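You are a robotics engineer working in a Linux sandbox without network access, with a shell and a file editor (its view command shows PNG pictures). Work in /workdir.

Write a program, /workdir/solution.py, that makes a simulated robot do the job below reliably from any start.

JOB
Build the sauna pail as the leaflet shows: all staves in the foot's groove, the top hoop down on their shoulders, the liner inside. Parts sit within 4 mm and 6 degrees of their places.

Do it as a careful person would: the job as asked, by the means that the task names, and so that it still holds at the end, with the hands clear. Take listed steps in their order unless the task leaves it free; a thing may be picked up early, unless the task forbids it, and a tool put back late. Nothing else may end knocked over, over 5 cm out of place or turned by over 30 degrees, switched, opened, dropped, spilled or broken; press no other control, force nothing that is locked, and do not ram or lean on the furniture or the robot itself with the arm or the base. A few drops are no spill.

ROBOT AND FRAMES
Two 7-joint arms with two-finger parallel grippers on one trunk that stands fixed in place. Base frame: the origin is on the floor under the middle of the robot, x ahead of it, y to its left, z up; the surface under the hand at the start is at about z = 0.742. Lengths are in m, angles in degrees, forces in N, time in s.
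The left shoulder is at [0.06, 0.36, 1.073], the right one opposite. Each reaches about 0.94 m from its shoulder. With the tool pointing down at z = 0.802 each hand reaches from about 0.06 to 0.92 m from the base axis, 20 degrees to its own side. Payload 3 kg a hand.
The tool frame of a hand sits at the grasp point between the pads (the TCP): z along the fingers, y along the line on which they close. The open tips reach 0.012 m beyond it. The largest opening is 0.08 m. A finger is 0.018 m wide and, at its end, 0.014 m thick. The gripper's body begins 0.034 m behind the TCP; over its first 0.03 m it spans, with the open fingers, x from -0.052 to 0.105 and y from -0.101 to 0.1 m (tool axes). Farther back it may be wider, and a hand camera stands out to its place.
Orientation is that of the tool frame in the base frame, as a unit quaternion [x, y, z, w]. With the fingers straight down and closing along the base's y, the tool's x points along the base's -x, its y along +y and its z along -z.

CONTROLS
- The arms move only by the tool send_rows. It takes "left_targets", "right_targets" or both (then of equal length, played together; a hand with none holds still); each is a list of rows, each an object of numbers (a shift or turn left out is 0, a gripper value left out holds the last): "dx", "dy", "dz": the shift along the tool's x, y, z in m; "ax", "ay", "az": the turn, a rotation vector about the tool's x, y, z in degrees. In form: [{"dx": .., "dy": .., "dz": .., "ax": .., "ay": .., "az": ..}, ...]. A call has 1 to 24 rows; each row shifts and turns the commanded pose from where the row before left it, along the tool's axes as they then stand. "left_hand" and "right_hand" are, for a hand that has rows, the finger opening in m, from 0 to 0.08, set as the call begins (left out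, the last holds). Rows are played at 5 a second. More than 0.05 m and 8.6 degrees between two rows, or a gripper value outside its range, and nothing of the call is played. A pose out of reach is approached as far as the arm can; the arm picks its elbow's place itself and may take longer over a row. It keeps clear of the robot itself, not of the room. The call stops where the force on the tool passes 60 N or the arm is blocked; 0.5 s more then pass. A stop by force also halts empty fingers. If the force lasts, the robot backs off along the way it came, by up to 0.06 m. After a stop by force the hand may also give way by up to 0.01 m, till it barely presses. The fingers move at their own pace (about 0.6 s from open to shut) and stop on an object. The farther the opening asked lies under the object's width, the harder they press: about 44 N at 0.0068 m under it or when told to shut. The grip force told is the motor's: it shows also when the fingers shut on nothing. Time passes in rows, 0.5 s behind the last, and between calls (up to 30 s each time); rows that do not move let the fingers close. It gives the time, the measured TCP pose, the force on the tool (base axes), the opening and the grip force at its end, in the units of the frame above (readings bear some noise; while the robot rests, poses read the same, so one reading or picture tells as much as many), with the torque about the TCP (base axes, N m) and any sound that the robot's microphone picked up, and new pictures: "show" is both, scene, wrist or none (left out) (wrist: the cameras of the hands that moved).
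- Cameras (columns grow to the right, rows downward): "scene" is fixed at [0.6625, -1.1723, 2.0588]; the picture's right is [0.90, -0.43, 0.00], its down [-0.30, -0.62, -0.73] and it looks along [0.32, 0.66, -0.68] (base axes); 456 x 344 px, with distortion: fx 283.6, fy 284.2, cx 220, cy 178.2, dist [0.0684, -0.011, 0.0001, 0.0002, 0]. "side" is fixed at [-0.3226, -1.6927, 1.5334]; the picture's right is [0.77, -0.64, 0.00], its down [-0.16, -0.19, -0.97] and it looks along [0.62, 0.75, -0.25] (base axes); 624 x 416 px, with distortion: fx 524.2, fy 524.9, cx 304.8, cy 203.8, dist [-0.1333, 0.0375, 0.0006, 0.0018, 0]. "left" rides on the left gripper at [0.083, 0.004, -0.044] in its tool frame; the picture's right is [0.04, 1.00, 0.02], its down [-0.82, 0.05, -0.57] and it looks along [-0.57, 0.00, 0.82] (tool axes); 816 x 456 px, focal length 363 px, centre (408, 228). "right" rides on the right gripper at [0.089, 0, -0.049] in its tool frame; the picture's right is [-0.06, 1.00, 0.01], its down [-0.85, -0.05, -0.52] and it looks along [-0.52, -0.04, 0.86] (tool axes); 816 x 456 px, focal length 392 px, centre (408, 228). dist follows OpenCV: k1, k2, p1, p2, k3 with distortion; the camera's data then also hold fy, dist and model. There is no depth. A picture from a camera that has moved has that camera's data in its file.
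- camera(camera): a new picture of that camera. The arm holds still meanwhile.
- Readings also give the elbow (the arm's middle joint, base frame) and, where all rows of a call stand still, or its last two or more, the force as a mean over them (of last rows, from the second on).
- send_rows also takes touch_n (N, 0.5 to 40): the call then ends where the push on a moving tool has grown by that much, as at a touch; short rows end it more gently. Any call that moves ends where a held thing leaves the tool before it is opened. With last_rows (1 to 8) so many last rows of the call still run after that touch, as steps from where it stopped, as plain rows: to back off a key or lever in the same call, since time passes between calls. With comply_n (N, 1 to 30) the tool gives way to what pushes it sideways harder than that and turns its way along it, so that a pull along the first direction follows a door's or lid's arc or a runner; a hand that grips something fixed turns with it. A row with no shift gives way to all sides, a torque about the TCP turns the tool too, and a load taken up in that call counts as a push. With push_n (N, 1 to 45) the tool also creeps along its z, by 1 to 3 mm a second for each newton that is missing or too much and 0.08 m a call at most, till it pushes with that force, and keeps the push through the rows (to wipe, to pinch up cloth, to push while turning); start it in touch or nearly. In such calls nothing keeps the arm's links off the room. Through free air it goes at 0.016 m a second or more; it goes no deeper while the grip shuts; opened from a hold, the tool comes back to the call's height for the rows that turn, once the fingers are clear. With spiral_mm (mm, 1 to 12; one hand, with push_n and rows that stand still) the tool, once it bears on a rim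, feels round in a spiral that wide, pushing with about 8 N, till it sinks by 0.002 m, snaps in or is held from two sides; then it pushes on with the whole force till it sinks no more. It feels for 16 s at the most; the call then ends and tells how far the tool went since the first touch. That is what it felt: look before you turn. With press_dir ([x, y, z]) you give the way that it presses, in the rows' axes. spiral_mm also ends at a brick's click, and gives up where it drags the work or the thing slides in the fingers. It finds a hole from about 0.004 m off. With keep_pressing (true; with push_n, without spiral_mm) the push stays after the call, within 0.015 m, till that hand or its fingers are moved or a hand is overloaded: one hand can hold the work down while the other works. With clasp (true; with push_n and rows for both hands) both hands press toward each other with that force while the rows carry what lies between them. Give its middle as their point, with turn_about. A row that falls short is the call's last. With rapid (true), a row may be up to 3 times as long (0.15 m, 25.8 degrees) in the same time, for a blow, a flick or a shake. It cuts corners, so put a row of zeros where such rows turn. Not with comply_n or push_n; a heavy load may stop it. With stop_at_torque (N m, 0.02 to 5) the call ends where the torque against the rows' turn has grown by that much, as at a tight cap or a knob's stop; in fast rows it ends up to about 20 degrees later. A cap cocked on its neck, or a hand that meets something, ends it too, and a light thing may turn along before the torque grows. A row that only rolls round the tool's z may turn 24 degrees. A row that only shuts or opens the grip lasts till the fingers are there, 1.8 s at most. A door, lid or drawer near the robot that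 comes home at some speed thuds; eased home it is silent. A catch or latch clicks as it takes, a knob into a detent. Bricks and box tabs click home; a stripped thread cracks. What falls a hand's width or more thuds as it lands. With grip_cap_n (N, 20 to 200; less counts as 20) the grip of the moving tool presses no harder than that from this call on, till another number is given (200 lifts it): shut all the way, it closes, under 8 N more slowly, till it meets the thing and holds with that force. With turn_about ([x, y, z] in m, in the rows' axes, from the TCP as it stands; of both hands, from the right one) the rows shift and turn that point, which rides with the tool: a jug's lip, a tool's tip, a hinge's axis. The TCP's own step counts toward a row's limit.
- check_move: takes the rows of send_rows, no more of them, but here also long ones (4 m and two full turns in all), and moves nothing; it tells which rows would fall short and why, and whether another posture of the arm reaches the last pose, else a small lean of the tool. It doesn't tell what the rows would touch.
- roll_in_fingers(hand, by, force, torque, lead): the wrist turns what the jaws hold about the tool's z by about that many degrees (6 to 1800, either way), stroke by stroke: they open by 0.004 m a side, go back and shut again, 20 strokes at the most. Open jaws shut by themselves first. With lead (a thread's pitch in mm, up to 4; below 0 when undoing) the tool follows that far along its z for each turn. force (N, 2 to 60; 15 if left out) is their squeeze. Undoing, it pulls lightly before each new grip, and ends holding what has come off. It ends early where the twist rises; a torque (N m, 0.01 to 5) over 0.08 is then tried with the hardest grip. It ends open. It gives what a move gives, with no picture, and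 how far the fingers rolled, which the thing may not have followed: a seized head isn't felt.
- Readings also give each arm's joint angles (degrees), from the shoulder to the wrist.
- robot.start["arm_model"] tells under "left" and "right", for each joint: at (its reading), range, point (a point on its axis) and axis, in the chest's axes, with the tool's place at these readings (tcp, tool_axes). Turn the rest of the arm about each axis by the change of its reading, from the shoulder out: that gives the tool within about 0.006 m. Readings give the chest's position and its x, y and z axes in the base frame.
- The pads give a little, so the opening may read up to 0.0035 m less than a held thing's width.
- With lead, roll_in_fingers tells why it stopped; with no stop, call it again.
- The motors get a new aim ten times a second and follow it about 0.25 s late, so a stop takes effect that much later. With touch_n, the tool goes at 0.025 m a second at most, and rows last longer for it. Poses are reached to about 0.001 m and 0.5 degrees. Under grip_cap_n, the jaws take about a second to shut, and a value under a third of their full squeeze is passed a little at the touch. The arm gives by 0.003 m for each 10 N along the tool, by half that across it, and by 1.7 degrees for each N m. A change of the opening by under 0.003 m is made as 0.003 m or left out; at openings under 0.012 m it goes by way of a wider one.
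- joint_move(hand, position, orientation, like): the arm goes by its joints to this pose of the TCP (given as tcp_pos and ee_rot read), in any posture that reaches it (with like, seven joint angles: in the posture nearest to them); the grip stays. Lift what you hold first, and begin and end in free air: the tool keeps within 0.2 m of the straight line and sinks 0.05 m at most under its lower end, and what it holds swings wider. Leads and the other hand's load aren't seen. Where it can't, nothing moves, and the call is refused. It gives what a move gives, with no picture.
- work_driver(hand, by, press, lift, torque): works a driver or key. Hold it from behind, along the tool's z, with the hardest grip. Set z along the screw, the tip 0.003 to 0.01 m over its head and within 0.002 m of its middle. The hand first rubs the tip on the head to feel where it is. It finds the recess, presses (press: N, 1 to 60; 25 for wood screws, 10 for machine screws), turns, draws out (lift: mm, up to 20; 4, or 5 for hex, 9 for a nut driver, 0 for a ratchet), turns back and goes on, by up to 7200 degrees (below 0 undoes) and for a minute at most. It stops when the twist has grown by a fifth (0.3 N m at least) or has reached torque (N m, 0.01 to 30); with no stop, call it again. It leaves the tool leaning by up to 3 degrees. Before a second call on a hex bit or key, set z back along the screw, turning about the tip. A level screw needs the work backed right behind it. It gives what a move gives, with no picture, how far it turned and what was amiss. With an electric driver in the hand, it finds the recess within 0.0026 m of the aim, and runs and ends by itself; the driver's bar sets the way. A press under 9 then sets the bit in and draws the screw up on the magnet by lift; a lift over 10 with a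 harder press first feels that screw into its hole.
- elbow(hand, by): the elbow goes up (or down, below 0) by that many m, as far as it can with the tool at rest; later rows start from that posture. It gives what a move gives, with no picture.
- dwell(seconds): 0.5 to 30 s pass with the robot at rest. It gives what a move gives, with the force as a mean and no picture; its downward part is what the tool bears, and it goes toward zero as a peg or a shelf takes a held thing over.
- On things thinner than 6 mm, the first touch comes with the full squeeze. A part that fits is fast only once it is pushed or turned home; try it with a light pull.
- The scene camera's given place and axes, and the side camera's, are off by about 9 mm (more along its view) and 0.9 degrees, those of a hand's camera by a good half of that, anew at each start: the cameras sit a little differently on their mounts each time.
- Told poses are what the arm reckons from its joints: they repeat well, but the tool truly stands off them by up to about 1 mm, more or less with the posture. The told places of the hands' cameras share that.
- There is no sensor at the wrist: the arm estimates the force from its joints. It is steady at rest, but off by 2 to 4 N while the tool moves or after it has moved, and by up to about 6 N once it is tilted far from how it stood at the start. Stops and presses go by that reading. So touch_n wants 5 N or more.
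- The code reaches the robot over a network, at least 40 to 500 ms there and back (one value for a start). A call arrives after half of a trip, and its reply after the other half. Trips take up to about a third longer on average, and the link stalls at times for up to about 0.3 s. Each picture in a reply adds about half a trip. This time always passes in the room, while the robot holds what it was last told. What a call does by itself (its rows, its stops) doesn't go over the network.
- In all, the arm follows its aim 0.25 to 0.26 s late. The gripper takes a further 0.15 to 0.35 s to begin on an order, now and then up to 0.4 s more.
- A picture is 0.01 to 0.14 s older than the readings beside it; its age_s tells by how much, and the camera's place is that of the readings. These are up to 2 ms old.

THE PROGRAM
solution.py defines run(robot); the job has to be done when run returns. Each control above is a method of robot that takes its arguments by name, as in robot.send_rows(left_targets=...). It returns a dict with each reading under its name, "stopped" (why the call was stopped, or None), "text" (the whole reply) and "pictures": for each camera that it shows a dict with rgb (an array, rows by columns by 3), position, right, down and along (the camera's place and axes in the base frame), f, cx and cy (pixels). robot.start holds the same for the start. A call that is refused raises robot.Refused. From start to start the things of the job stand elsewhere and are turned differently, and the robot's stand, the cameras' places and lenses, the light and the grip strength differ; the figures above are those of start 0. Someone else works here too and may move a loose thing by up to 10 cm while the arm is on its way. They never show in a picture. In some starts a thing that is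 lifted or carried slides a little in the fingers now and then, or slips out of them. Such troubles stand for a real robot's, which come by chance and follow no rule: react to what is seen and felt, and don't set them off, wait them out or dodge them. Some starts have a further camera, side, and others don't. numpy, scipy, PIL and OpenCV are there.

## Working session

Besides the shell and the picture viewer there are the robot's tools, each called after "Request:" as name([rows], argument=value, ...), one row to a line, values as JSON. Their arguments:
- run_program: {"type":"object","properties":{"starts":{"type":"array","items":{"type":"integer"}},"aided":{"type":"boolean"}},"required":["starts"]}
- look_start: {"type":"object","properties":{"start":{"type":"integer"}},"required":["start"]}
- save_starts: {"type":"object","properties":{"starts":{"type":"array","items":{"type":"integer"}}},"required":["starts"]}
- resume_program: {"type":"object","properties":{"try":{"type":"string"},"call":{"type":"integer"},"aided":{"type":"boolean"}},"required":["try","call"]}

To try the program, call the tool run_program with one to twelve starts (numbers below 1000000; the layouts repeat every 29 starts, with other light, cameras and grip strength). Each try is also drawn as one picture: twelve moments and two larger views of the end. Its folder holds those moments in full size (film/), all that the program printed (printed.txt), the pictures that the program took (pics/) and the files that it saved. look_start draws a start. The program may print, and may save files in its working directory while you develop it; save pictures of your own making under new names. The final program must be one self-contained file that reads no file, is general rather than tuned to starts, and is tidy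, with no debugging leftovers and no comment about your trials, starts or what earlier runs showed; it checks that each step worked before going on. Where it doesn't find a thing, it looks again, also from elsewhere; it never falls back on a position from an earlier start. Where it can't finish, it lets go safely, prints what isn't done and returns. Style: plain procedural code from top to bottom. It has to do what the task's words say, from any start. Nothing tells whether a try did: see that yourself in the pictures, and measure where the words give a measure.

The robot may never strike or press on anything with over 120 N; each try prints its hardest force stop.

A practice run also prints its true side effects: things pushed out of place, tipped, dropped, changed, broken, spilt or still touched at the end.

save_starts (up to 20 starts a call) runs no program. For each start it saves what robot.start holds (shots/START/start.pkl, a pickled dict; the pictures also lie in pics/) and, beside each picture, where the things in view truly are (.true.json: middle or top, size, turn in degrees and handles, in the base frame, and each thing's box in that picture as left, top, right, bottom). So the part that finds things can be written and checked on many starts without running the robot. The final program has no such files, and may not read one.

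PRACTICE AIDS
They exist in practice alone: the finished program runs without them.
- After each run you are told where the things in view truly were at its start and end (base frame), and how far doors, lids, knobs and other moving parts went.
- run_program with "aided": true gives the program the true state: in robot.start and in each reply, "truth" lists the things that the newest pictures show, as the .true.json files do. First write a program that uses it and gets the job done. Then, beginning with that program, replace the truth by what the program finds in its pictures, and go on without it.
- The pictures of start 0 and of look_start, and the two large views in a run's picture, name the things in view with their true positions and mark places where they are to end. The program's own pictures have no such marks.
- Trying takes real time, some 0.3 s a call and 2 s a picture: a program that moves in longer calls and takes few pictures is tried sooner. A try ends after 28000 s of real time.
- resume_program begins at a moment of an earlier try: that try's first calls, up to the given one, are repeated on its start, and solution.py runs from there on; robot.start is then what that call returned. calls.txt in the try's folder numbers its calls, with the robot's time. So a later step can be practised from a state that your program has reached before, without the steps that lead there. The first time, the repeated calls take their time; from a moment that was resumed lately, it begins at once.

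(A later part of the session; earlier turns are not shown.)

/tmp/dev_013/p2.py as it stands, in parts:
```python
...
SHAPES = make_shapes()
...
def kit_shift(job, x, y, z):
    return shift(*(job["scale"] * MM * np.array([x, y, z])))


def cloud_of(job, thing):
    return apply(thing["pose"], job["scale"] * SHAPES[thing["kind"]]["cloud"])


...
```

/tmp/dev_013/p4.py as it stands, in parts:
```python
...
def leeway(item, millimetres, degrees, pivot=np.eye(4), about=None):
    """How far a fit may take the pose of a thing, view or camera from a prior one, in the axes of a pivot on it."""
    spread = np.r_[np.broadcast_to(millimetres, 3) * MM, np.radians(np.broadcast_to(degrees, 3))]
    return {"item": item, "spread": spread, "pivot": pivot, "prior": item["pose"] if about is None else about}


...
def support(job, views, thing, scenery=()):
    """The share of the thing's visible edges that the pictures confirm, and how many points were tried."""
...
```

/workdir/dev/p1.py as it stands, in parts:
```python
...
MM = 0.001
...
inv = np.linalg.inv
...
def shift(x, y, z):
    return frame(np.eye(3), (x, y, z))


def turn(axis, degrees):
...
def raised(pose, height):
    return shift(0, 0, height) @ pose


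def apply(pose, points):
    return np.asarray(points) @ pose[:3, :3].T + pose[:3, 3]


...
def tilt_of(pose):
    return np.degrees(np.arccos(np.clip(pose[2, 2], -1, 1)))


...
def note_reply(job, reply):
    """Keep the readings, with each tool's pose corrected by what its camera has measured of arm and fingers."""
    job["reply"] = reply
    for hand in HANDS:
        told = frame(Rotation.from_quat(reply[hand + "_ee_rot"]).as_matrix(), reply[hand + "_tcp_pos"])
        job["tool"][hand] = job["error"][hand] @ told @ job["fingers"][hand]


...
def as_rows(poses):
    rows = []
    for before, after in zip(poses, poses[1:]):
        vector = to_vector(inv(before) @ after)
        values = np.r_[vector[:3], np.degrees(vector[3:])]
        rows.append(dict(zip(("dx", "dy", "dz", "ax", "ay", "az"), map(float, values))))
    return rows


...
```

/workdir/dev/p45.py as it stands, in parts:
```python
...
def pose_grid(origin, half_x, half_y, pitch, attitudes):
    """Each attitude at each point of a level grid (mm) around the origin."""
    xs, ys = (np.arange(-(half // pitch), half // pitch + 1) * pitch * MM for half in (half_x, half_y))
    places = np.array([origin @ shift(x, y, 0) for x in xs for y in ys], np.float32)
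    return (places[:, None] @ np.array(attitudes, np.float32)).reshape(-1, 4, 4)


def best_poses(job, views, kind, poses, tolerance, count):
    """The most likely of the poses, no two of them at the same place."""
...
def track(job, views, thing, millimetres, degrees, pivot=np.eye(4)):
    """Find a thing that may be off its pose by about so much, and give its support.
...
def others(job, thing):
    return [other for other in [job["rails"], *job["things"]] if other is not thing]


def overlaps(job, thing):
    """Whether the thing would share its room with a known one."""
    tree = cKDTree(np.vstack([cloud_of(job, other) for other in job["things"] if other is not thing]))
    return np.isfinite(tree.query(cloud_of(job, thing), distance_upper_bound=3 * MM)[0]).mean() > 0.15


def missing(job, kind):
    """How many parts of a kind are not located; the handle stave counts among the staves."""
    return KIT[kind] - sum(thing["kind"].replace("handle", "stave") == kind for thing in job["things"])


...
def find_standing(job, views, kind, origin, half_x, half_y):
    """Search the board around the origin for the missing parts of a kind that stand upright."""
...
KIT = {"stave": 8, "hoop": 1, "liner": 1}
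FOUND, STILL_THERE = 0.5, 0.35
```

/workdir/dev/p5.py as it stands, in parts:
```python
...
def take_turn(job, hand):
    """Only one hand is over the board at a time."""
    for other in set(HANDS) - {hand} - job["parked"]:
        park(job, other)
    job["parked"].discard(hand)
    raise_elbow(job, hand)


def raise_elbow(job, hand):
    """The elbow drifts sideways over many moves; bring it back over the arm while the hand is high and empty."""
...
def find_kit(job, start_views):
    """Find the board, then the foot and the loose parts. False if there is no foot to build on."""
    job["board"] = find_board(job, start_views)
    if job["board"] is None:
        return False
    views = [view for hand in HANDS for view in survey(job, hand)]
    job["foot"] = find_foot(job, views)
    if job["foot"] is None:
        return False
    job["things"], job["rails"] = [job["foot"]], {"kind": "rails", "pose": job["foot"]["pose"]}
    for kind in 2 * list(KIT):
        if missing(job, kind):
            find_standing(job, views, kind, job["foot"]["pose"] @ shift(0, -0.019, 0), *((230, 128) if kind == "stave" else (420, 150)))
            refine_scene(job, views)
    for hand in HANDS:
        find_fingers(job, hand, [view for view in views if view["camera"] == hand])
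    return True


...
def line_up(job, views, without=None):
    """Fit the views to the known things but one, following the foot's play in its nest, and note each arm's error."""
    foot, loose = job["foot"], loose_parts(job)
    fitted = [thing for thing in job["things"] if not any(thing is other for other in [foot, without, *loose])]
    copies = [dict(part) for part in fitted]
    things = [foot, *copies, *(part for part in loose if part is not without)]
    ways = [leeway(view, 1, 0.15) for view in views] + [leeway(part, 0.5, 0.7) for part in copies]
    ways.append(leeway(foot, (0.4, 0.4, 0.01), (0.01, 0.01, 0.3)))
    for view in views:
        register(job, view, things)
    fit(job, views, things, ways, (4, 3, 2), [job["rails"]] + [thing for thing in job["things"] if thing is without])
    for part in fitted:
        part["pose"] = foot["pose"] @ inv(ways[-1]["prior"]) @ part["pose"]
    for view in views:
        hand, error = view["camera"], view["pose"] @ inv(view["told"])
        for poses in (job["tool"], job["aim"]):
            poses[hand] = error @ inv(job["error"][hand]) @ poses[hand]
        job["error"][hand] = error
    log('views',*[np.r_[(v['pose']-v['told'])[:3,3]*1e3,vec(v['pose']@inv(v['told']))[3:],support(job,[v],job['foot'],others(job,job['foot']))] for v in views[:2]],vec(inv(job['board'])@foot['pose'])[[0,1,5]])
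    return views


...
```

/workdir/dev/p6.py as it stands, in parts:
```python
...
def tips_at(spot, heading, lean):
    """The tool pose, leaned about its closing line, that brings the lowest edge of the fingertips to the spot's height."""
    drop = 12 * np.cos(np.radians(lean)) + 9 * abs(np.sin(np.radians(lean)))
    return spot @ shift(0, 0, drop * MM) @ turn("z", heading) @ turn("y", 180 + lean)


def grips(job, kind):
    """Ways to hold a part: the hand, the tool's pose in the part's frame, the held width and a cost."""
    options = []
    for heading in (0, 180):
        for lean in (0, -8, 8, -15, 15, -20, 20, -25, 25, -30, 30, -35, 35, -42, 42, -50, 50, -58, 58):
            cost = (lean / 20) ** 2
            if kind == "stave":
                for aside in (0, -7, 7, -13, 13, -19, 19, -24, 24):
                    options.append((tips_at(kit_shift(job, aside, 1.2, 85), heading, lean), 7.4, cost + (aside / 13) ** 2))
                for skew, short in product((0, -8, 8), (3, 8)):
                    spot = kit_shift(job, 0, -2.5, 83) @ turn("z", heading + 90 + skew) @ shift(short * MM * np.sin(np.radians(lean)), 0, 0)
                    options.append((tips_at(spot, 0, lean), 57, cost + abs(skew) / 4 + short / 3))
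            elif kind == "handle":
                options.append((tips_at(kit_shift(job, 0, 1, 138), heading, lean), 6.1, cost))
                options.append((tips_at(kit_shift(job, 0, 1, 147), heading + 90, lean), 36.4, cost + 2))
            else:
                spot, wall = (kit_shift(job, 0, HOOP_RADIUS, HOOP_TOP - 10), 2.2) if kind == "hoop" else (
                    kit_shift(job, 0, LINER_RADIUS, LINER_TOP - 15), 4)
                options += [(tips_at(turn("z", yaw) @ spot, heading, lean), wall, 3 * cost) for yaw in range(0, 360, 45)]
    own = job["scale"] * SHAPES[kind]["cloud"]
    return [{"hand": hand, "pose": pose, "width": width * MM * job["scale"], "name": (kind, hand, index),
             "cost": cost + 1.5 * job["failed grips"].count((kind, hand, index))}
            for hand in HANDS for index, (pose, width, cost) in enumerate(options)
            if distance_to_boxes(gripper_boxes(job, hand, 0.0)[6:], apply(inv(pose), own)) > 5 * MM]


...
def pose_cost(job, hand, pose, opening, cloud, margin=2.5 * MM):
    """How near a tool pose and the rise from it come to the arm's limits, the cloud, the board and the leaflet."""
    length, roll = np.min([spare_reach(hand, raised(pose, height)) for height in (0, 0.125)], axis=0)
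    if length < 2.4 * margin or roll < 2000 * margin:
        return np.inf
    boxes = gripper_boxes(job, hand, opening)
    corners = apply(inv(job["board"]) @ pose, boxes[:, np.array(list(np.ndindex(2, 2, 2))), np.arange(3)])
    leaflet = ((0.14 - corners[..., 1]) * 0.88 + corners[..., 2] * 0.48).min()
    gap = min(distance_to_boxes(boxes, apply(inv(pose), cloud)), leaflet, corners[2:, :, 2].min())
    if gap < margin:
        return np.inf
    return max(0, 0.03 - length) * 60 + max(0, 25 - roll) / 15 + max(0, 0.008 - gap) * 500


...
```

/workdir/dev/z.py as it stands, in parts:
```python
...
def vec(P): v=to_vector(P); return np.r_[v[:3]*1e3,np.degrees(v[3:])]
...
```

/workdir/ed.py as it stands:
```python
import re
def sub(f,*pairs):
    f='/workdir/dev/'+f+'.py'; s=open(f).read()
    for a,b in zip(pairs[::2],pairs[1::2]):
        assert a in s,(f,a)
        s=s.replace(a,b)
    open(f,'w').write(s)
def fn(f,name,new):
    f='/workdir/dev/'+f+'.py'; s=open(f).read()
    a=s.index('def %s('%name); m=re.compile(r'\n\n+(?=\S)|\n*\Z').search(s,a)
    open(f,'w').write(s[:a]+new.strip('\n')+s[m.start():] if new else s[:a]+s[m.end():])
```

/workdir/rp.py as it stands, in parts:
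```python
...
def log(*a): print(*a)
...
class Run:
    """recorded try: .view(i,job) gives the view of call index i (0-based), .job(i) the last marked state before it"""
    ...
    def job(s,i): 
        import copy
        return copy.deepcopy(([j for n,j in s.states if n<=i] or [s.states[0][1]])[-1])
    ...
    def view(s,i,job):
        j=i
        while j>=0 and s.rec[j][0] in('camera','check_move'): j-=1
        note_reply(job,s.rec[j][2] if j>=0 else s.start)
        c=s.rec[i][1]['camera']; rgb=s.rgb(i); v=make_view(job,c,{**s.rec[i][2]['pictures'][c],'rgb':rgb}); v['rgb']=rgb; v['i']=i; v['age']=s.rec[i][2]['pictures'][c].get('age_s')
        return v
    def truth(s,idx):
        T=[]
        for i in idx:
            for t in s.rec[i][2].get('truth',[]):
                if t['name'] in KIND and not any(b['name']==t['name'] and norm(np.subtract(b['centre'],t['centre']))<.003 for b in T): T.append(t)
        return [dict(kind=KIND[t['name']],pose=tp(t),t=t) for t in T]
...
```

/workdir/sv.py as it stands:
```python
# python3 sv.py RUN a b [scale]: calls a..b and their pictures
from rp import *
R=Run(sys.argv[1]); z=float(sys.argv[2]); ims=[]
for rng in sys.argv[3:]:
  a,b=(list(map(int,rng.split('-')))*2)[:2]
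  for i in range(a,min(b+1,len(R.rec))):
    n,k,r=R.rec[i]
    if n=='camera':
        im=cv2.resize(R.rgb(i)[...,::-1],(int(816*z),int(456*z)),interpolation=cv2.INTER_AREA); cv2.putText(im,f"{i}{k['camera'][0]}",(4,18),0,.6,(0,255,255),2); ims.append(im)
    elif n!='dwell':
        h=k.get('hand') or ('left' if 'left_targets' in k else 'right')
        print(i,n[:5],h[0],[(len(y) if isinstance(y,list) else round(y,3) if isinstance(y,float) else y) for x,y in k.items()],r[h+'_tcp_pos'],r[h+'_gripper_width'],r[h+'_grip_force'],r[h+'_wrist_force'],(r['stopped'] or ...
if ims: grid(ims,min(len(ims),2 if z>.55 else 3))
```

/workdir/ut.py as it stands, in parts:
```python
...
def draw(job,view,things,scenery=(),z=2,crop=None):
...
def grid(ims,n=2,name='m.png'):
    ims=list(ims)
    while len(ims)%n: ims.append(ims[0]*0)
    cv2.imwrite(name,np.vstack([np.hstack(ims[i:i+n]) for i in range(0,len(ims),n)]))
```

```bash
cd /workdir && grep -c 'left the tool' runs/014*/log.txt; grep -h 'held 0' runs/014*/log.txt | python3 -c "
import sys,re,numpy as np
for l in sys.stdin:
    v=np.array(re.findall(r'\[([^\]]*)\]',l)[1].split(),float)
    if abs(v[:3]).max()>2.3 or abs(v[3:]).max()>2.5 or float(l.split()[2])<.65: print(re.sub(' +',' ',l.strip()))
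" | head -30; awk -F'[][]' '$2>=428 && $2<=450' runs/014_start16/log.txt | sed -E 's/ +/ /g' | cut -c1-170; python3 sv.py 014_start16 .5 436-449
```

```text
runs/014_start13/log.txt:0
runs/014_start16/log.txt:0
runs/014_start2/log.txt:1
runs/014_start7/log.txt:0
[188] held 0.83 [ 1.89 0.13 -3.71 -1.46 -0.12 0.27] [ 0.79 70. ] [ 0.81 70. ]
[321] held 0.75 [-1.54 -0.01 3.44 -4.37 1.12 -0.54] [ 0.71 103.5 ] [ 0.77 84. ]
[382] held 0.72 [ 0.63 0.39 -2.35 -2.19 1.06 0.11] [ 0.67 50. ] [ 0.7 54. ]
[435] held 0.71 [ 0.51 0.25 -1.51 -2.52 0.61 0.13] [ 0.71 46.5 ] [0. 0.]
[428] views [ 0.04 0.33 -0.72 0.07 0.19 -0.4 0.44 7. ] [-1.16 1.28 -0.04]
[428] check li 0.70/72/0.0
[428] TRUE before grasp err [ 0.72 0.57 -0.47] yaw 9.5 tilt 0.1 0
[435] views [ 2.5 0.38 -0.14 0.04 0.19 -0.41 0.69 94. ] [ 2.38 0.49 0.5 -0.04 -0. -0.06 0.06 1.5 ] [-1.22 1.26 -0.04]
[435] TRUE held, predicted err [0.01 5.35 1.82] yaw 10.3 tilt 0.2 2
[435] held 0.71 [ 0.51 0.25 -1.51 -2.52 0.61 0.13] [ 0.71 46.5 ] [0. 0.]
[435] TRUE held, seen err [1.19 2.89 0.92] yaw 10.2 tilt 2.4 2
[440] views [ 1.82 0.67 0.2 0.06 0.18 -0.38 0.74 81.5 ] [ 2.22 0.61 0.52 -0.03 0.01 -0.07 0.03 1. ] [-1.15 1.29 -0.07]
[440] TRUE held, predicted err [0.65 2.48 1.77] yaw 10.7 tilt 0.2 1
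[440] held 0.71 [ 0.12 0.15 0.84 0.03 -0.22 0.09] [ 0.71 47.5 ] [0. 0.]
[440] TRUE held, seen err [0.66 2.39 0.95] yaw 10.6 tilt 0.3 1
[444] stop r 812.4 stopped in row 11 (right hand): touch [1.1, -0.9, -1.5] 0.0022 
[444] depth (0, 0) 0.9
[450] views [ 1.82 0.63 0.77 0.05 0.15 -0.35 0.62 78. ] [ 2.43 0.33 0.53 -0.03 -0. -0.07 0.43 4.5 ] [-1.15 1.26 -0.1 ]
[450] rest 0.82 [ 0.82 71. ] [0. 0.]
[450] TRUE rest err [0.18 2.27 1.12] yaw 10.6 tilt 0.3 0
[450] misfit [2.5 0.51 0.25]
[450] ===== inspect
436 send_ r [18, 8] [0.7128, 0.01, 0.9735] 0.0022 52.0 [0.6, -0.7, -2.4] 
440 send_ r [3] [0.7182, 0.0106, 0.9723] 0.0022 51.9 [1.1, -1.1, -3.3] 
441 send_ r [24, 7] [0.719, 0.0112, 0.9026] 0.0022 52.0 [1.7, 0.2, -2.0] 
442 send_ r [6, 7] [0.7193, 0.0107, 0.8852] 0.0022 52.4 [1.9, -1.0, -2.3] 
443 send_ r [11, 6] [0.7197, 0.0115, 0.88] 0.0022 51.7 [1.1, -0.9, -1.5] stopped in row 11 (right hand): the force on the t
444 send_ r [1, 0.014] [0.7197, 0.0115, 0.88] 0.0143 0.0 [1.3, -0.9, -1.8] 
445 send_ r [4] [0.7198, 0.0118, 0.9104] 0.0143 0.2 [1.3, -1.1, -2.5] 
446 send_ r [2] [0.7197, 0.0117, 0.9775] 0.0143 0.0 [2.0, -1.0, -3.1] 
```

```bash
cd /workdir && python3 - <<'E'
from ed import *
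fn('p5','raise_elbow','')
sub('p5','''    raise_elbow(job, hand)
''','''    if abs(job["reply"][hand + "_joint angles"][2]) > 55:
        log('elbow',job['reply'][hand+'_joint angles'])
        note_reply(job, job["robot"].elbow(hand=hand, by=0.2))
        log('elbow',job['reply'][hand+'_joint angles'])
        job["aim"][hand] = job["tool"][hand]
''','"""Only one hand is over the board at a time."""','"""Only one hand is over the board at a time, and it starts with its elbow up."""',
'''    ways.append(leeway(foot, (0.4, 0.4, 0.01), (0.01, 0.01, 0.3)))
''','''    ways.append(leeway(foot, (0.6, 0.6, 0.01), (0.01, 0.01, 0.5), about=job["board"]))
    before = foot["pose"]
''','inv(ways[-1]["prior"])','inv(before)',
'''            find_standing(job, views, kind, job["foot"]["pose"] @ shift(0, -0.019, 0), *((230, 128) if kind == "stave" else (420, 150)))
''','''            half_x, half_y = (230, 128) if kind == "stave" else (420, 150)
            find_among(job, views, kind, upright_poses(kind, job["foot"]["pose"] @ shift(0, -0.019, 0), half_x, half_y))
''')
fn('p45','admit','')
fn('p45','find_standing','''
def upright_poses(kind, origin, half_x, half_y):
    pitch, yaws, levels = {"stave": (4, np.arange(0, 180, 10), [0]), "hoop": (6, np.arange(0, 45, 7.5), [-9, 0]),
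                           "liner": (6, [0], [-11, 0])}[kind]
    return pose_grid(origin, half_x, half_y, pitch, [raised(turn("z", yaw), z * MM) for yaw in yaws for z in levels])


def fallen_poses(job, origin, half, yaws, tilts, rolls, levels):
    """Poses of a stave that lies or leans, with its lower end within so many mm of the origin."""
    attitudes = [turn("z", yaw) @ turn("x", tilt) @ turn("z", roll) for yaw, tilt, roll in product(yaws, tilts, rolls)]
    resting = [raised(pose, -cloud_of(job, {"kind": "stave", "pose": pose})[:, 2].min()) for pose in attitudes]
    return pose_grid(origin, half, half, 5, [raised(pose, z * MM) for pose in resting for z in levels])


def examine(job, views, kind, pose):
    """The part that fits the views best near this pose, whichever way round it is, with its score."""
    middle = shift(*job["scale"] * SHAPES[kind]["middle"])
    flips, room = [np.eye(4)], (3, 3)
    if kind == "stave" and tilt_of(pose) < FALLEN:
        flips, room = [np.eye(4), turn("z", 180)], ((2.5, 2.5, 0.4), (0.15, 0.1, 4))
    elif kind == "stave":
        flips, room = [np.eye(4)] + [turn(axis, 180) for axis in "xyz"], (4, 4)
    trials = [{"kind": kind, "pose": pose @ middle @ flip @ inv(middle)} for flip in flips]
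    for trial in trials:
        trial["score"] = track(job, views, trial, *room, middle) + (0.1 if kind == "liner" else 0.0)
        if kind == "stave" and not any(thing["kind"] == "handle" for thing in job["things"]):
            top = support(job, views, {**trial, "kind": "grip"}, job["things"])[0]
            if top > 0.35 or missing(job, "stave") == 1:
                trial["kind"], trial["score"] = "handle", trial["score"] + 0.3 * (top - 0.35)
    log('cand',kind,vec(inv(job['board'])@pose),np.array([t['score'] for t in trials]))
    return max(trials, key=lambda trial: trial["score"])


def find_among(job, views, kind, poses):
    """Take into the scene the missing parts of a kind that the views show near one of these poses."""
    doubtful = []
    for pose in best_poses(job, views, kind, poses, (2.5 if kind == "stave" else 3.6) * MM, 3 * missing(job, kind) + 12):
        if missing(job, kind) and not overlaps(job, {"kind": kind, "pose": pose}):
            part = examine(job, views, kind, pose)
            (job["things"] if part["score"] > 0.68 and not overlaps(job, part) else doubtful).append(part)
    for part in sorted(doubtful, key=lambda part: -part["score"]):
        if missing(job, kind) and part["score"] > FOUND and not overlaps(job, part):
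            if not any(thing["kind"] == part["kind"] == "handle" for thing in job["things"]):
                job["things"].append(part)
''')
sub('p45','FOUND, STILL_THERE = 0.5, 0.35','FOUND, STILL_THERE = 0.5, 0.35\nFALLEN = 12')
sub('p6','''                for skew, short in product((0, -8, 8), (3, 8)):
                    spot = kit_shift(job, 0, -2.5, 83) @ turn("z", heading + 90 + skew) @ shift(short * MM * np.sin(np.radians(lean)), 0, 0)
                    options.append((tips_at(spot, 0, lean), 57, cost + abs(skew) / 4 + short / 3))
''','''                spot = kit_shift(job, 0, -2.5, 83) @ turn("z", heading + 90) @ shift(5 * MM * np.sin(np.radians(lean)), 0, 0)
                options.append((tips_at(spot, 0, lean), 57, cost + 1))
''','if length < 2.4 * margin or roll < 2000 * margin:','if length < 1.6 * margin or roll < 4000 * margin:')
E
cat > t18.py <<'E'
from rp import *
R=Run('014_start2'); job=R.job(210); print([c for c in R.cams if c>161])
c=[c for c in R.cams if c>161][:3]
V=line_up(job,[R.view(i,job) for i in c])
for t in R.truth(c):
    if t['t']['tilt']>10: print(t['t'])
for x in (-61,0):
    o=job['board']@shift(x*MM,-.129,0)@turn('z',-90); t0=time.time()
    if missing(job,'stave'): find_among(job,V,'stave',fallen_poses(job,o,45,range(-30,31,10),[s*t for s in (-1,1) for t in range(18,100,8)],(-12,0,12),(-10,0,10)))
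    print(time.time()-t0,missing(job,'stave'))
F=[t for t in job['things'] if tilt_of(t['pose'])>10]
for t in F: print(apply(t['pose'],[0,0,.053*job['scale']]),tilt_of(t['pose']),t['pose'][2,:3])
grid([draw(job,v,F,others(job,None),z=2,crop=(apply(job['board'],[.03,-.13,0]),560,480)) for v in V],3)
E
python3 t18.py | sed -E 's/ +/ /g'
```

```text
[165, 168, 171, 174, 177, 180, 183, 186, 189, 193, 196, 199, 203, 206, 209]
views [ -0.2 0.15 0.01 0.02 0.03 0.02 0.88 242.5 ] [ 0.11 0.24 0.2 -0. 0.01 0.01 0.85 252. ] [ 0.03 -0.01 0.03]
{'name': 'pail stave', 'centre': [0.659, -0.162, 0.748], 'size': [0.06, 0.01, 0.109], 'yaw': 158.0, 'tilt': 90, 'foot_top_z': [0.743, 0.753]}
{'name': 'pail stave', 'centre': [0.69, -0.111, 0.757], 'size': [0.06, 0.01, 0.109], 'yaw': 177.0, 'tilt': 81, 'foot_top_z': [0.743, 0.772]}
cand stave [ -51. -129. 4.43 -60.94 51.13 -67.86] [0.8 0.53 0.58 0.54]
cand stave [ -41. -134. 19.5 -67.53 45.55 -77.76] [0.4 0.47 0.43 0.47]
cand stave [ -51. -129. 7.94 -35.58 52.76 -79.75] [0.29 0.4 0.31 0.39]
cand stave [ -51. -129. 5.76 -25.86 38.34 -83.7 ] [0.35 0.4 0.34 0.44]
cand stave [ -56. -124. -3.08 -30.74 45.57 -81.89] [0.36 0.41 0.39 0.4 ]
cand stave [ -46. -129. 16.92 -30.74 45.57 -81.89] [0.33 0.41 0.33 0.39]
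cand stave [ -61. -129. 2.23 -30.6 36.46 -94.99] [0.35 0.35 0.35 0.33]
cand stave [ -16. -134. 7.94 -48.55 46.89 -100.95] [0.41 0.29 0.33 0.32]
cand stave [ -51. -134. 15.76 -25.86 38.34 -83.7 ] [0.35 0.39 0.35 0.45]
cand stave [ -31. -134. -4.24 -35.38 34.17 -106.23] [0.36 0.35 0.39 0.39]
cand stave [ -46. -139. 6.92 -30.74 45.57 -81.89] [0.27 0.4 0.35 0.43]
cand stave [ -46. -129. 13.47 -45.19 45.19 -81.53] [0.43 0.37 0.36 0.4 ]
19.6515212059021 1
cand stave [ 5. -129. 5.05 -64.26 76.58 -76.58] [0.85 0.57 0.75 0.51]
11.410986185073853 0
[ 0.69 -0.11 0.76] 81.22475440406755 [ 0.04 -0.99 0.15]
[ 0.66 -0.16 0.75] 89.88067595869678 [-0.01 -1. 0. ]
```

View /workdir/m.png

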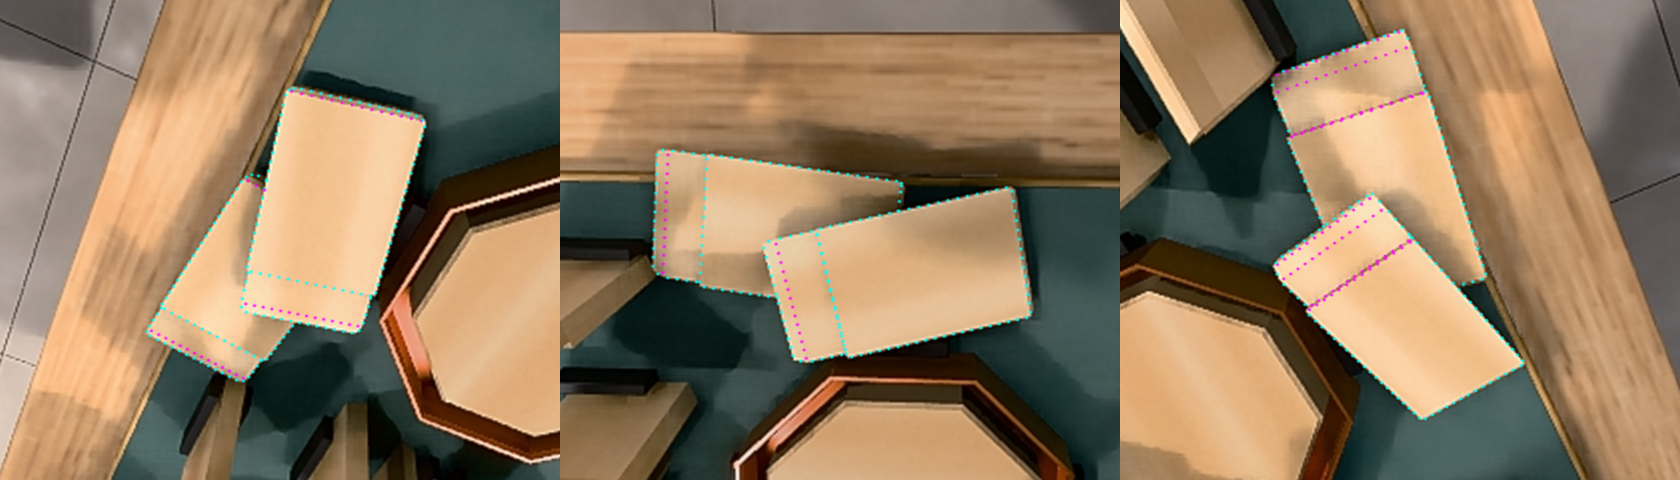

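```bash
cd /workdir && ls && cat mk.sh && wc -l dev/*.py && cat dev/p1.py dev/p2.py
```

```text
dev
ed.py
jj.py
lg.sh
lib.py
m.png
mk.sh
mon.py
pics
rp.py
rs.py
runs
shots
solution.py
start0
sv.py
t1.py
t10.py
t11.py
t12.py
t13.py
t14.py
t15.py
t16.py
t17.py
t18.py
t2.py
t3.py
t4.py
t5.py
t6.py
t7.py
t8.py
t9.py
tr.py
ut.py
z.png
cd /workdir; cat dev/p1.py dev/p2.py dev/p3.py dev/p4.py dev/p45.py dev/p5.py dev/p6.py dev/p7.py $(ls dev/p8.py dev/p9.py 2>/dev/null) dev/z.py $1 > solution.py; python3 -c "import solution"
   53 dev/ba.py
   50 dev/explore1.py
   76 dev/explore2.py
    9 dev/g1.py
   34 dev/g2.py
  185 dev/p1.py
  120 dev/p2.py
   67 dev/p3.py
  129 dev/p4.py
  260 dev/p45.py
  164 dev/p5.py
  180 dev/p6.py
  267 dev/p7.py
   28 dev/rect.py
   29 dev/x1.py
  117 dev/x2.py
   79 dev/x3.py
   14 dev/x4.py
   52 dev/z.py
 1913 total
"""Build the staved sauna pail: handle stave, seven staves, top hoop, liner."""
from itertools import product

import cv2
import numpy as np
from scipy.spatial import ConvexHull, cKDTree
from scipy.spatial.transform import Rotation

MM = 0.001
HANDS = ("right", "left")
SIDE = {"left": 1.0, "right": -1.0}
BENCH_HEIGHT = 0.742
TRAVEL_HEIGHT = 0.225
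UP = np.array([0.0, 0.0, 1.0])
inv = np.linalg.inv
norm = np.linalg.norm


# ---------------------------------------------------------------- poses (4 x 4 matrices)

def frame(rotation, place):
    pose = np.eye(4)
    pose[:3, :3] = rotation
    pose[:3, 3] = place
    return pose


def shift(x, y, z):
    return frame(np.eye(3), (x, y, z))


def turn(axis, degrees):
    i, j = {"x": (1, 2), "y": (2, 0), "z": (0, 1)}[axis]
    pose = np.eye(4)
    pose[i, i] = pose[j, j] = np.cos(np.radians(degrees))
    pose[j, i] = np.sin(np.radians(degrees))
    pose[i, j] = -pose[j, i]
    return pose


def raised(pose, height):
    return shift(0, 0, height) @ pose


def apply(pose, points):
    return np.asarray(points) @ pose[:3, :3].T + pose[:3, 3]


def from_vector(vector):
    return frame(Rotation.from_rotvec(vector[3:]).as_matrix(), vector[:3])


def to_vector(pose):
    return np.r_[pose[:3, 3], Rotation.from_matrix(pose[:3, :3]).as_rotvec()]


def difference(first, second):
    """Distance in m and angle in degrees between two poses."""
    vector = to_vector(inv(first) @ second)
    return norm(vector[:3]), np.degrees(norm(vector[3:]))


def tilt_of(pose):
    return np.degrees(np.arccos(np.clip(pose[2, 2], -1, 1)))


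def unit(vectors):
    return vectors / np.maximum(norm(vectors, axis=-1, keepdims=True), 1e-12)


# ---------------------------------------------------------------- the arms

def shoulder(hand):
    return np.array([0.06, 0.36 * SIDE[hand], 1.073])


def tool_pose(place, heading, lean=(0.0, 0.0)):
    """Fingers down, turned by heading (0: camera toward the robot), then leaned about a level axis."""
    leaned = from_vector(np.r_[place, np.radians(lean), 0.0])
    return leaned @ turn("z", heading) @ turn("y", 180)


def middle_heading(hand, place):
    """The tool's heading at this place with the wrist in the middle of its roll."""
    out = place - shoulder(hand)
    return np.degrees(np.arctan2(out[1], out[0])) - 45 * SIDE[hand]


def tool_numbers(hand, pose):
    """The inverse of tool_pose, with the heading on the branch that the wrist can reach."""
    axis = np.cross(-UP, pose[:3, 2])
    lean = unit(axis) * np.arctan2(norm(axis), -pose[2, 2])
    level = Rotation.from_rotvec(-lean).as_matrix() @ pose[:3, :3]
    middle = middle_heading(hand, pose[:3, 3])
    heading = np.degrees(np.arctan2(-level[1, 0], -level[0, 0]))
    return np.r_[pose[:3, 3], middle + (heading - middle + 180) % 360 - 180, np.degrees(lean[:2])]


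def spare_reach(hand, pose):
    """What is left at this pose of the arm's length (m) and of the wrist's roll (degrees)."""
    along = pose[:3, 2]
    flange = pose[:3, 3] - 0.2073 * along - shoulder(hand)
    wrist = flange - 0.088 * unit(flange - (flange @ along) * along)
    length = norm(wrist)
    bend = np.arccos(np.clip((length ** 2 + 0.3928 ** 2 - 0.3266 ** 2) / (2 * length * 0.3928), -1, 1)) + 0.21
    forearm = np.cos(bend) * wrist / length - np.sin(bend) * UP
    outward = unit(forearm - (forearm @ along) * along)
    roll = np.degrees(np.arctan2(outward @ pose[:3, 1], -outward @ pose[:3, 0]))
    return 0.7194 - norm(flange - 0.088 * outward), 164 - abs((roll - 45 * SIDE[hand] + 180) % 360 - 180)


def note_reply(job, reply):
    """Keep the readings, with each tool's pose corrected by what its camera has measured of arm and fingers."""
    job["reply"] = reply
    for hand in HANDS:
        told = frame(Rotation.from_quat(reply[hand + "_ee_rot"]).as_matrix(), reply[hand + "_tcp_pos"])
        job["tool"][hand] = job["error"][hand] @ told @ job["fingers"][hand]


def between(hand, start, goals, step, degrees):
    """Poses along straight legs through the goals, at most a step and so many degrees apart."""
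    poses = [start]
    here = tool_numbers(hand, start)
    for goal in goals:
        there = tool_numbers(hand, goal)
        change = there - here
        count = int(max(1, np.ceil(norm(change[:3]) / step), np.ceil((abs(change[3]) + norm(change[4:])) / degrees)))
        for numbers in np.linspace(here, there, count + 1)[1:]:
            poses.append(tool_pose(numbers[:3], numbers[3], numbers[4:]))
        here = there
    return np.array(poses)


def as_rows(poses):
    rows = []
    for before, after in zip(poses, poses[1:]):
        vector = to_vector(inv(before) @ after)
        values = np.r_[vector[:3], np.degrees(vector[3:])]
        rows.append(dict(zip(("dx", "dy", "dz", "ax", "ay", "az"), map(float, values))))
    return rows


def move(job, hand, goals, step=0.04, degrees=8.0, opening=None, touch=None, loaded=False):
    """Play straight legs through the goals. False if the arm was stopped or fell short.

    Rows count from the commanded pose, which is not told. It is kept in job["aim"] and drawn
    toward the measured pose, except where the hand may be loaded and so stands off it.
    """
    rows = as_rows(between(hand, job["aim"][hand], goals, step, degrees) @ inv(job["fingers"][hand]))
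    options = {} if touch is None else {"touch_n": touch}
    if opening is not None:
        options[hand + "_hand"] = float(np.clip(opening, 0, 0.08))
    for first in range(0, len(rows), 24):
        note_reply(job, job["robot"].send_rows(**{hand + "_targets": rows[first:first + 24]}, **options))
        if job["reply"]["stopped"]:
            job["aim"][hand] = job["tool"][hand]
            return False
    lag = to_vector(inv(goals[-1]) @ job["tool"][hand])
    arrived = norm(lag[:3]) < (0.012 if loaded else 0.005) and norm(lag[3:]) < 0.05
    share = 0.0 if loaded and arrived else 0.3 if norm(lag[:3]) < 0.0013 and arrived else 1.0
    job["aim"][hand] = goals[-1] @ from_vector(share * lag)
    return arrived


def set_fingers(job, hand, opening):
    reply = job["robot"].send_rows(**{hand + "_targets": [{"dz": 0.0}], hand + "_hand": float(np.clip(opening, 0, 0.08))})
    note_reply(job, reply)
    return reply[hand + "_gripper_width"]


def within_reach(hand, pose, height):
    """This pose at the given height, drawn toward the shoulder and rolled back as far as needed."""
    numbers = tool_numbers(hand, pose)
    numbers[2] = height
    for _ in range(200):
        pose = tool_pose(numbers[:3], numbers[3], numbers[4:])
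        length, roll = spare_reach(hand, pose)
        if length < 0.008:
            numbers[:2] -= 0.003 * unit((numbers[:3] - shoulder(hand))[:2])
        elif roll < 0:
            numbers[3] += 2 * np.sign(middle_heading(hand, numbers[:3]) - numbers[3])
        else:
            break
    return pose


# ---------------------------------------------------------------- shapes of the kit
# Sizes are in mm for a kit of scale 1; the scale of the kit at hand is measured by the cameras.
# Each part's origin is the middle of its underside. A stave's shoulder faces its -y.

def rectangle_ring(outer_half, inner_half, outer_y, inner_y, z):
    return [(-outer_half, outer_y, z), (outer_half, outer_y, z), (inner_half, inner_y, z), (-inner_half, inner_y, z)]


def stave_ring(outer_y, inner_y, z):
    return rectangle_ring(27.15 - 0.414 * outer_y, 27.15 - 0.414 * inner_y, outer_y, inner_y, z)


def regular_ring(apothem, z, sides=8):
    angles = (np.arange(sides) + 0.5) * 2 * np.pi / sides
    radius = apothem / np.cos(np.pi / sides)
    return np.c_[radius * np.cos(angles), radius * np.sin(angles), np.full(sides, z)]


def block(x, y, half_x, half_y, bottom, top):
    return np.array([rectangle_ring(half_x, half_x, -half_y, half_y, z) for z in (bottom, top)]) + (x, y, 0)


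def wall_pieces(rings):
    rings = np.array(rings)
    return [rings[:, [i - 1, i]] for i in range(rings.shape[1])]


def loft_edges(rings, closed=False, spacing=4.0):
    """Points on the edges of the skin over these rings: place, direction and both faces' normals."""
    rings = np.array(rings, float)
    above, beside = np.roll(rings, -1, 0), np.roll(rings, -1, 1)
    normals = unit(np.cross(beside - rings, above - rings))
    edges = []
    for level, i in np.ndindex(rings.shape[:2]):
        top = level == len(rings) - 1 and not closed
        lower = normals[level - 1, i] if level or closed else -UP
        edges.append((rings[level, i], beside[level, i], lower, UP if top else normals[level, i]))
        if not top:
            edges.append((rings[level, i], above[level, i], normals[level, i - 1], normals[level, i]))
    samples = []
    for start, end, first, second in edges:
        count = int(round(norm(end - start) / spacing - 0.25))
        for part in (np.arange(count) + 0.5) / max(count, 1):
            samples.append([(start + part * (end - start)) * MM, unit(end - start), first, second])
    return samples


def make_shape(edges, pieces):
    """Edge points, the planes of the convex pieces, and a cloud of points on the surface."""
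    planes, cloud, corners = [], [], []
    for piece in pieces:
        hull = ConvexHull(np.reshape(piece, (-1, 3)) * MM)
        planes.append(np.unique(hull.equations.round(6), axis=0))
        corners.append(hull.points[hull.vertices])
        for a, b, c in hull.points[hull.simplices]:
            count = int(max(norm(b - a), norm(c - a), norm(c - b)) / (3 * MM)) + 1
            i, j = np.triu_indices(count + 1)
            cloud.append(a + np.outer(i, b - a) / count + np.outer(count - j, c - a) / count)
    cloud = np.vstack(cloud)
    cloud = cloud[np.unique((cloud / (4 * MM)).round(), axis=0, return_index=True)[1]]
    planes = np.array([np.resize(piece, (max(map(len, planes)), 4)) for piece in planes])
    middle = (cloud.min(0) + cloud.max(0)) / 2
    return {"edges": np.array(edges), "planes": planes, "corners": corners, "cloud": np.vstack([cloud] + corners),
            "middle": middle, "radius": norm(np.vstack(corners) - middle, axis=1).max()}


def make_shapes():
    stave = [stave_ring(*ring) for ring in ((-4.9, 4.9, 1.5), (-4.9, 4.9, 82.8), (-2.5, 4.9, 82.8),
                                            (-2.5, 4.9, 100), (0.4, 4.8, 105.6))]
    grip = [rectangle_ring(half, half, -2.0, 4.1, z)
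            for half, z in ((14.2, 103), (14.2, 128), (18.2, 158), (16.5, 167), (9, 171.3))]
    band = [regular_ring(*point) for point in ((74.6, 0), (74.6, 29), (73, 29), (71.8, 26), (71.8, 4))]
    disc = [regular_ring(*point) for point in ((61.6, 4), (61.6, 24.7), (59.7, 27))]
    hoop = [regular_ring(*point) for point in ((72.4, 0), (72.4, 17.2), (70.4, 17.2), (70.4, 0))]
    liner = [regular_ring(*point, 48) for point in ((52.3, 0), (56.5, 12), (59.4, 102))]
    rails = [block(x, y + side, 21.5, 3, 0, 16) for x in (-140, 140) for y in (-115, -51, 13, 77) for side in (-8.5, 8.5)]
    pad = [(y, 9.9, (0, 1, 0)) for y in np.arange(43, 49, 0.5)] + [(49.1, z, UP) for z in np.arange(-2, 9, 0.8)]
    nest = [block(79 * side, 0, 4, 19, 0, 10) for side in (-1, 1)] + [block(0, 79 * side, 19, 4, 0, 10) for side in (-1, 1)]
    return {
        "pads": make_shape([[(9 * MM, side * y * MM, z * MM), along, (1, 0, 0), (0, 0, 1)] for side in (-1, 1) for y, z, along in pad],
                           [block(0, 45 * side, 8, 3, 0, 8) for side in (-1, 1)]),
        "grip": make_shape(loft_edges(grip), [grip[:2], grip[1:]]),
        "stave": make_shape(loft_edges(stave), [stave[:2], stave[2:]]),
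        "handle": make_shape(loft_edges(stave) + loft_edges(grip), [stave[:2], stave[2:], grip[:2], grip[1:]]),
        "foot": make_shape(loft_edges(band + disc, spacing=6), wall_pieces(band) + [disc]),
        "hoop": make_shape(loft_edges(hoop, closed=True, spacing=6), wall_pieces(hoop)),
        "liner": make_shape(loft_edges(liner, spacing=6), [np.array(liner)[:, ::2]]),
        "rails": make_shape([], rails + nest),
    }


SHAPES = make_shapes()
GROOVE_RADIUS, GROOVE_FLOOR, FOOT_TOP, DISC_TOP = 66.8, 4.0, 29.0, 27.0
SHOULDER, STAVE_TOP, HANDLE_TOP = 83.0, 106.0, 172.0
HOOP_RADIUS, HOOP_TOP, LINER_RADIUS, LINER_TOP = 71.4, 17.2, 57.7, 102.0


def kit_shift(job, x, y, z):
    return shift(*(job["scale"] * MM * np.array([x, y, z])))


def cloud_of(job, thing):
    return apply(thing["pose"], job["scale"] * SHAPES[thing["kind"]]["cloud"])


def gripper_boxes(job, hand, opening):
    """Lower and upper corners, in the tool frame, of the fingers (the first six), the body and the camera."""
    half = opening / 2 / MM
    boxes = []
    for wide, near, far, back, front in ((9, 0, 14, -5, 12), (10, 5, 20, -15, -5), (11, 8, 27, -34, -15)):
        boxes.append([(-wide, half + near, back), (wide, half + far, front)])
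        boxes.append([(-wide, -half - far, back), (wide, -half - near, front)])
    mount = job["mount"][hand]["pose"]
    camera = mount[:3, 3] / MM - 16 * mount[:3, 2]
    boxes += [[(-22, -101, -44), (22, 101, -34)], [(-32, -104, -130), (32, 104, -44)],
              [(-52, -45, -84), (-30, 45, -44)], [(-50, -50, -200), (50, 50, -105)],
              [camera - (18, 15, 18), camera + (18, 15, 18)], [(30, -10, -95), (camera[0], 10, camera[2] + 5)]]
    return np.array(boxes) * MM
```

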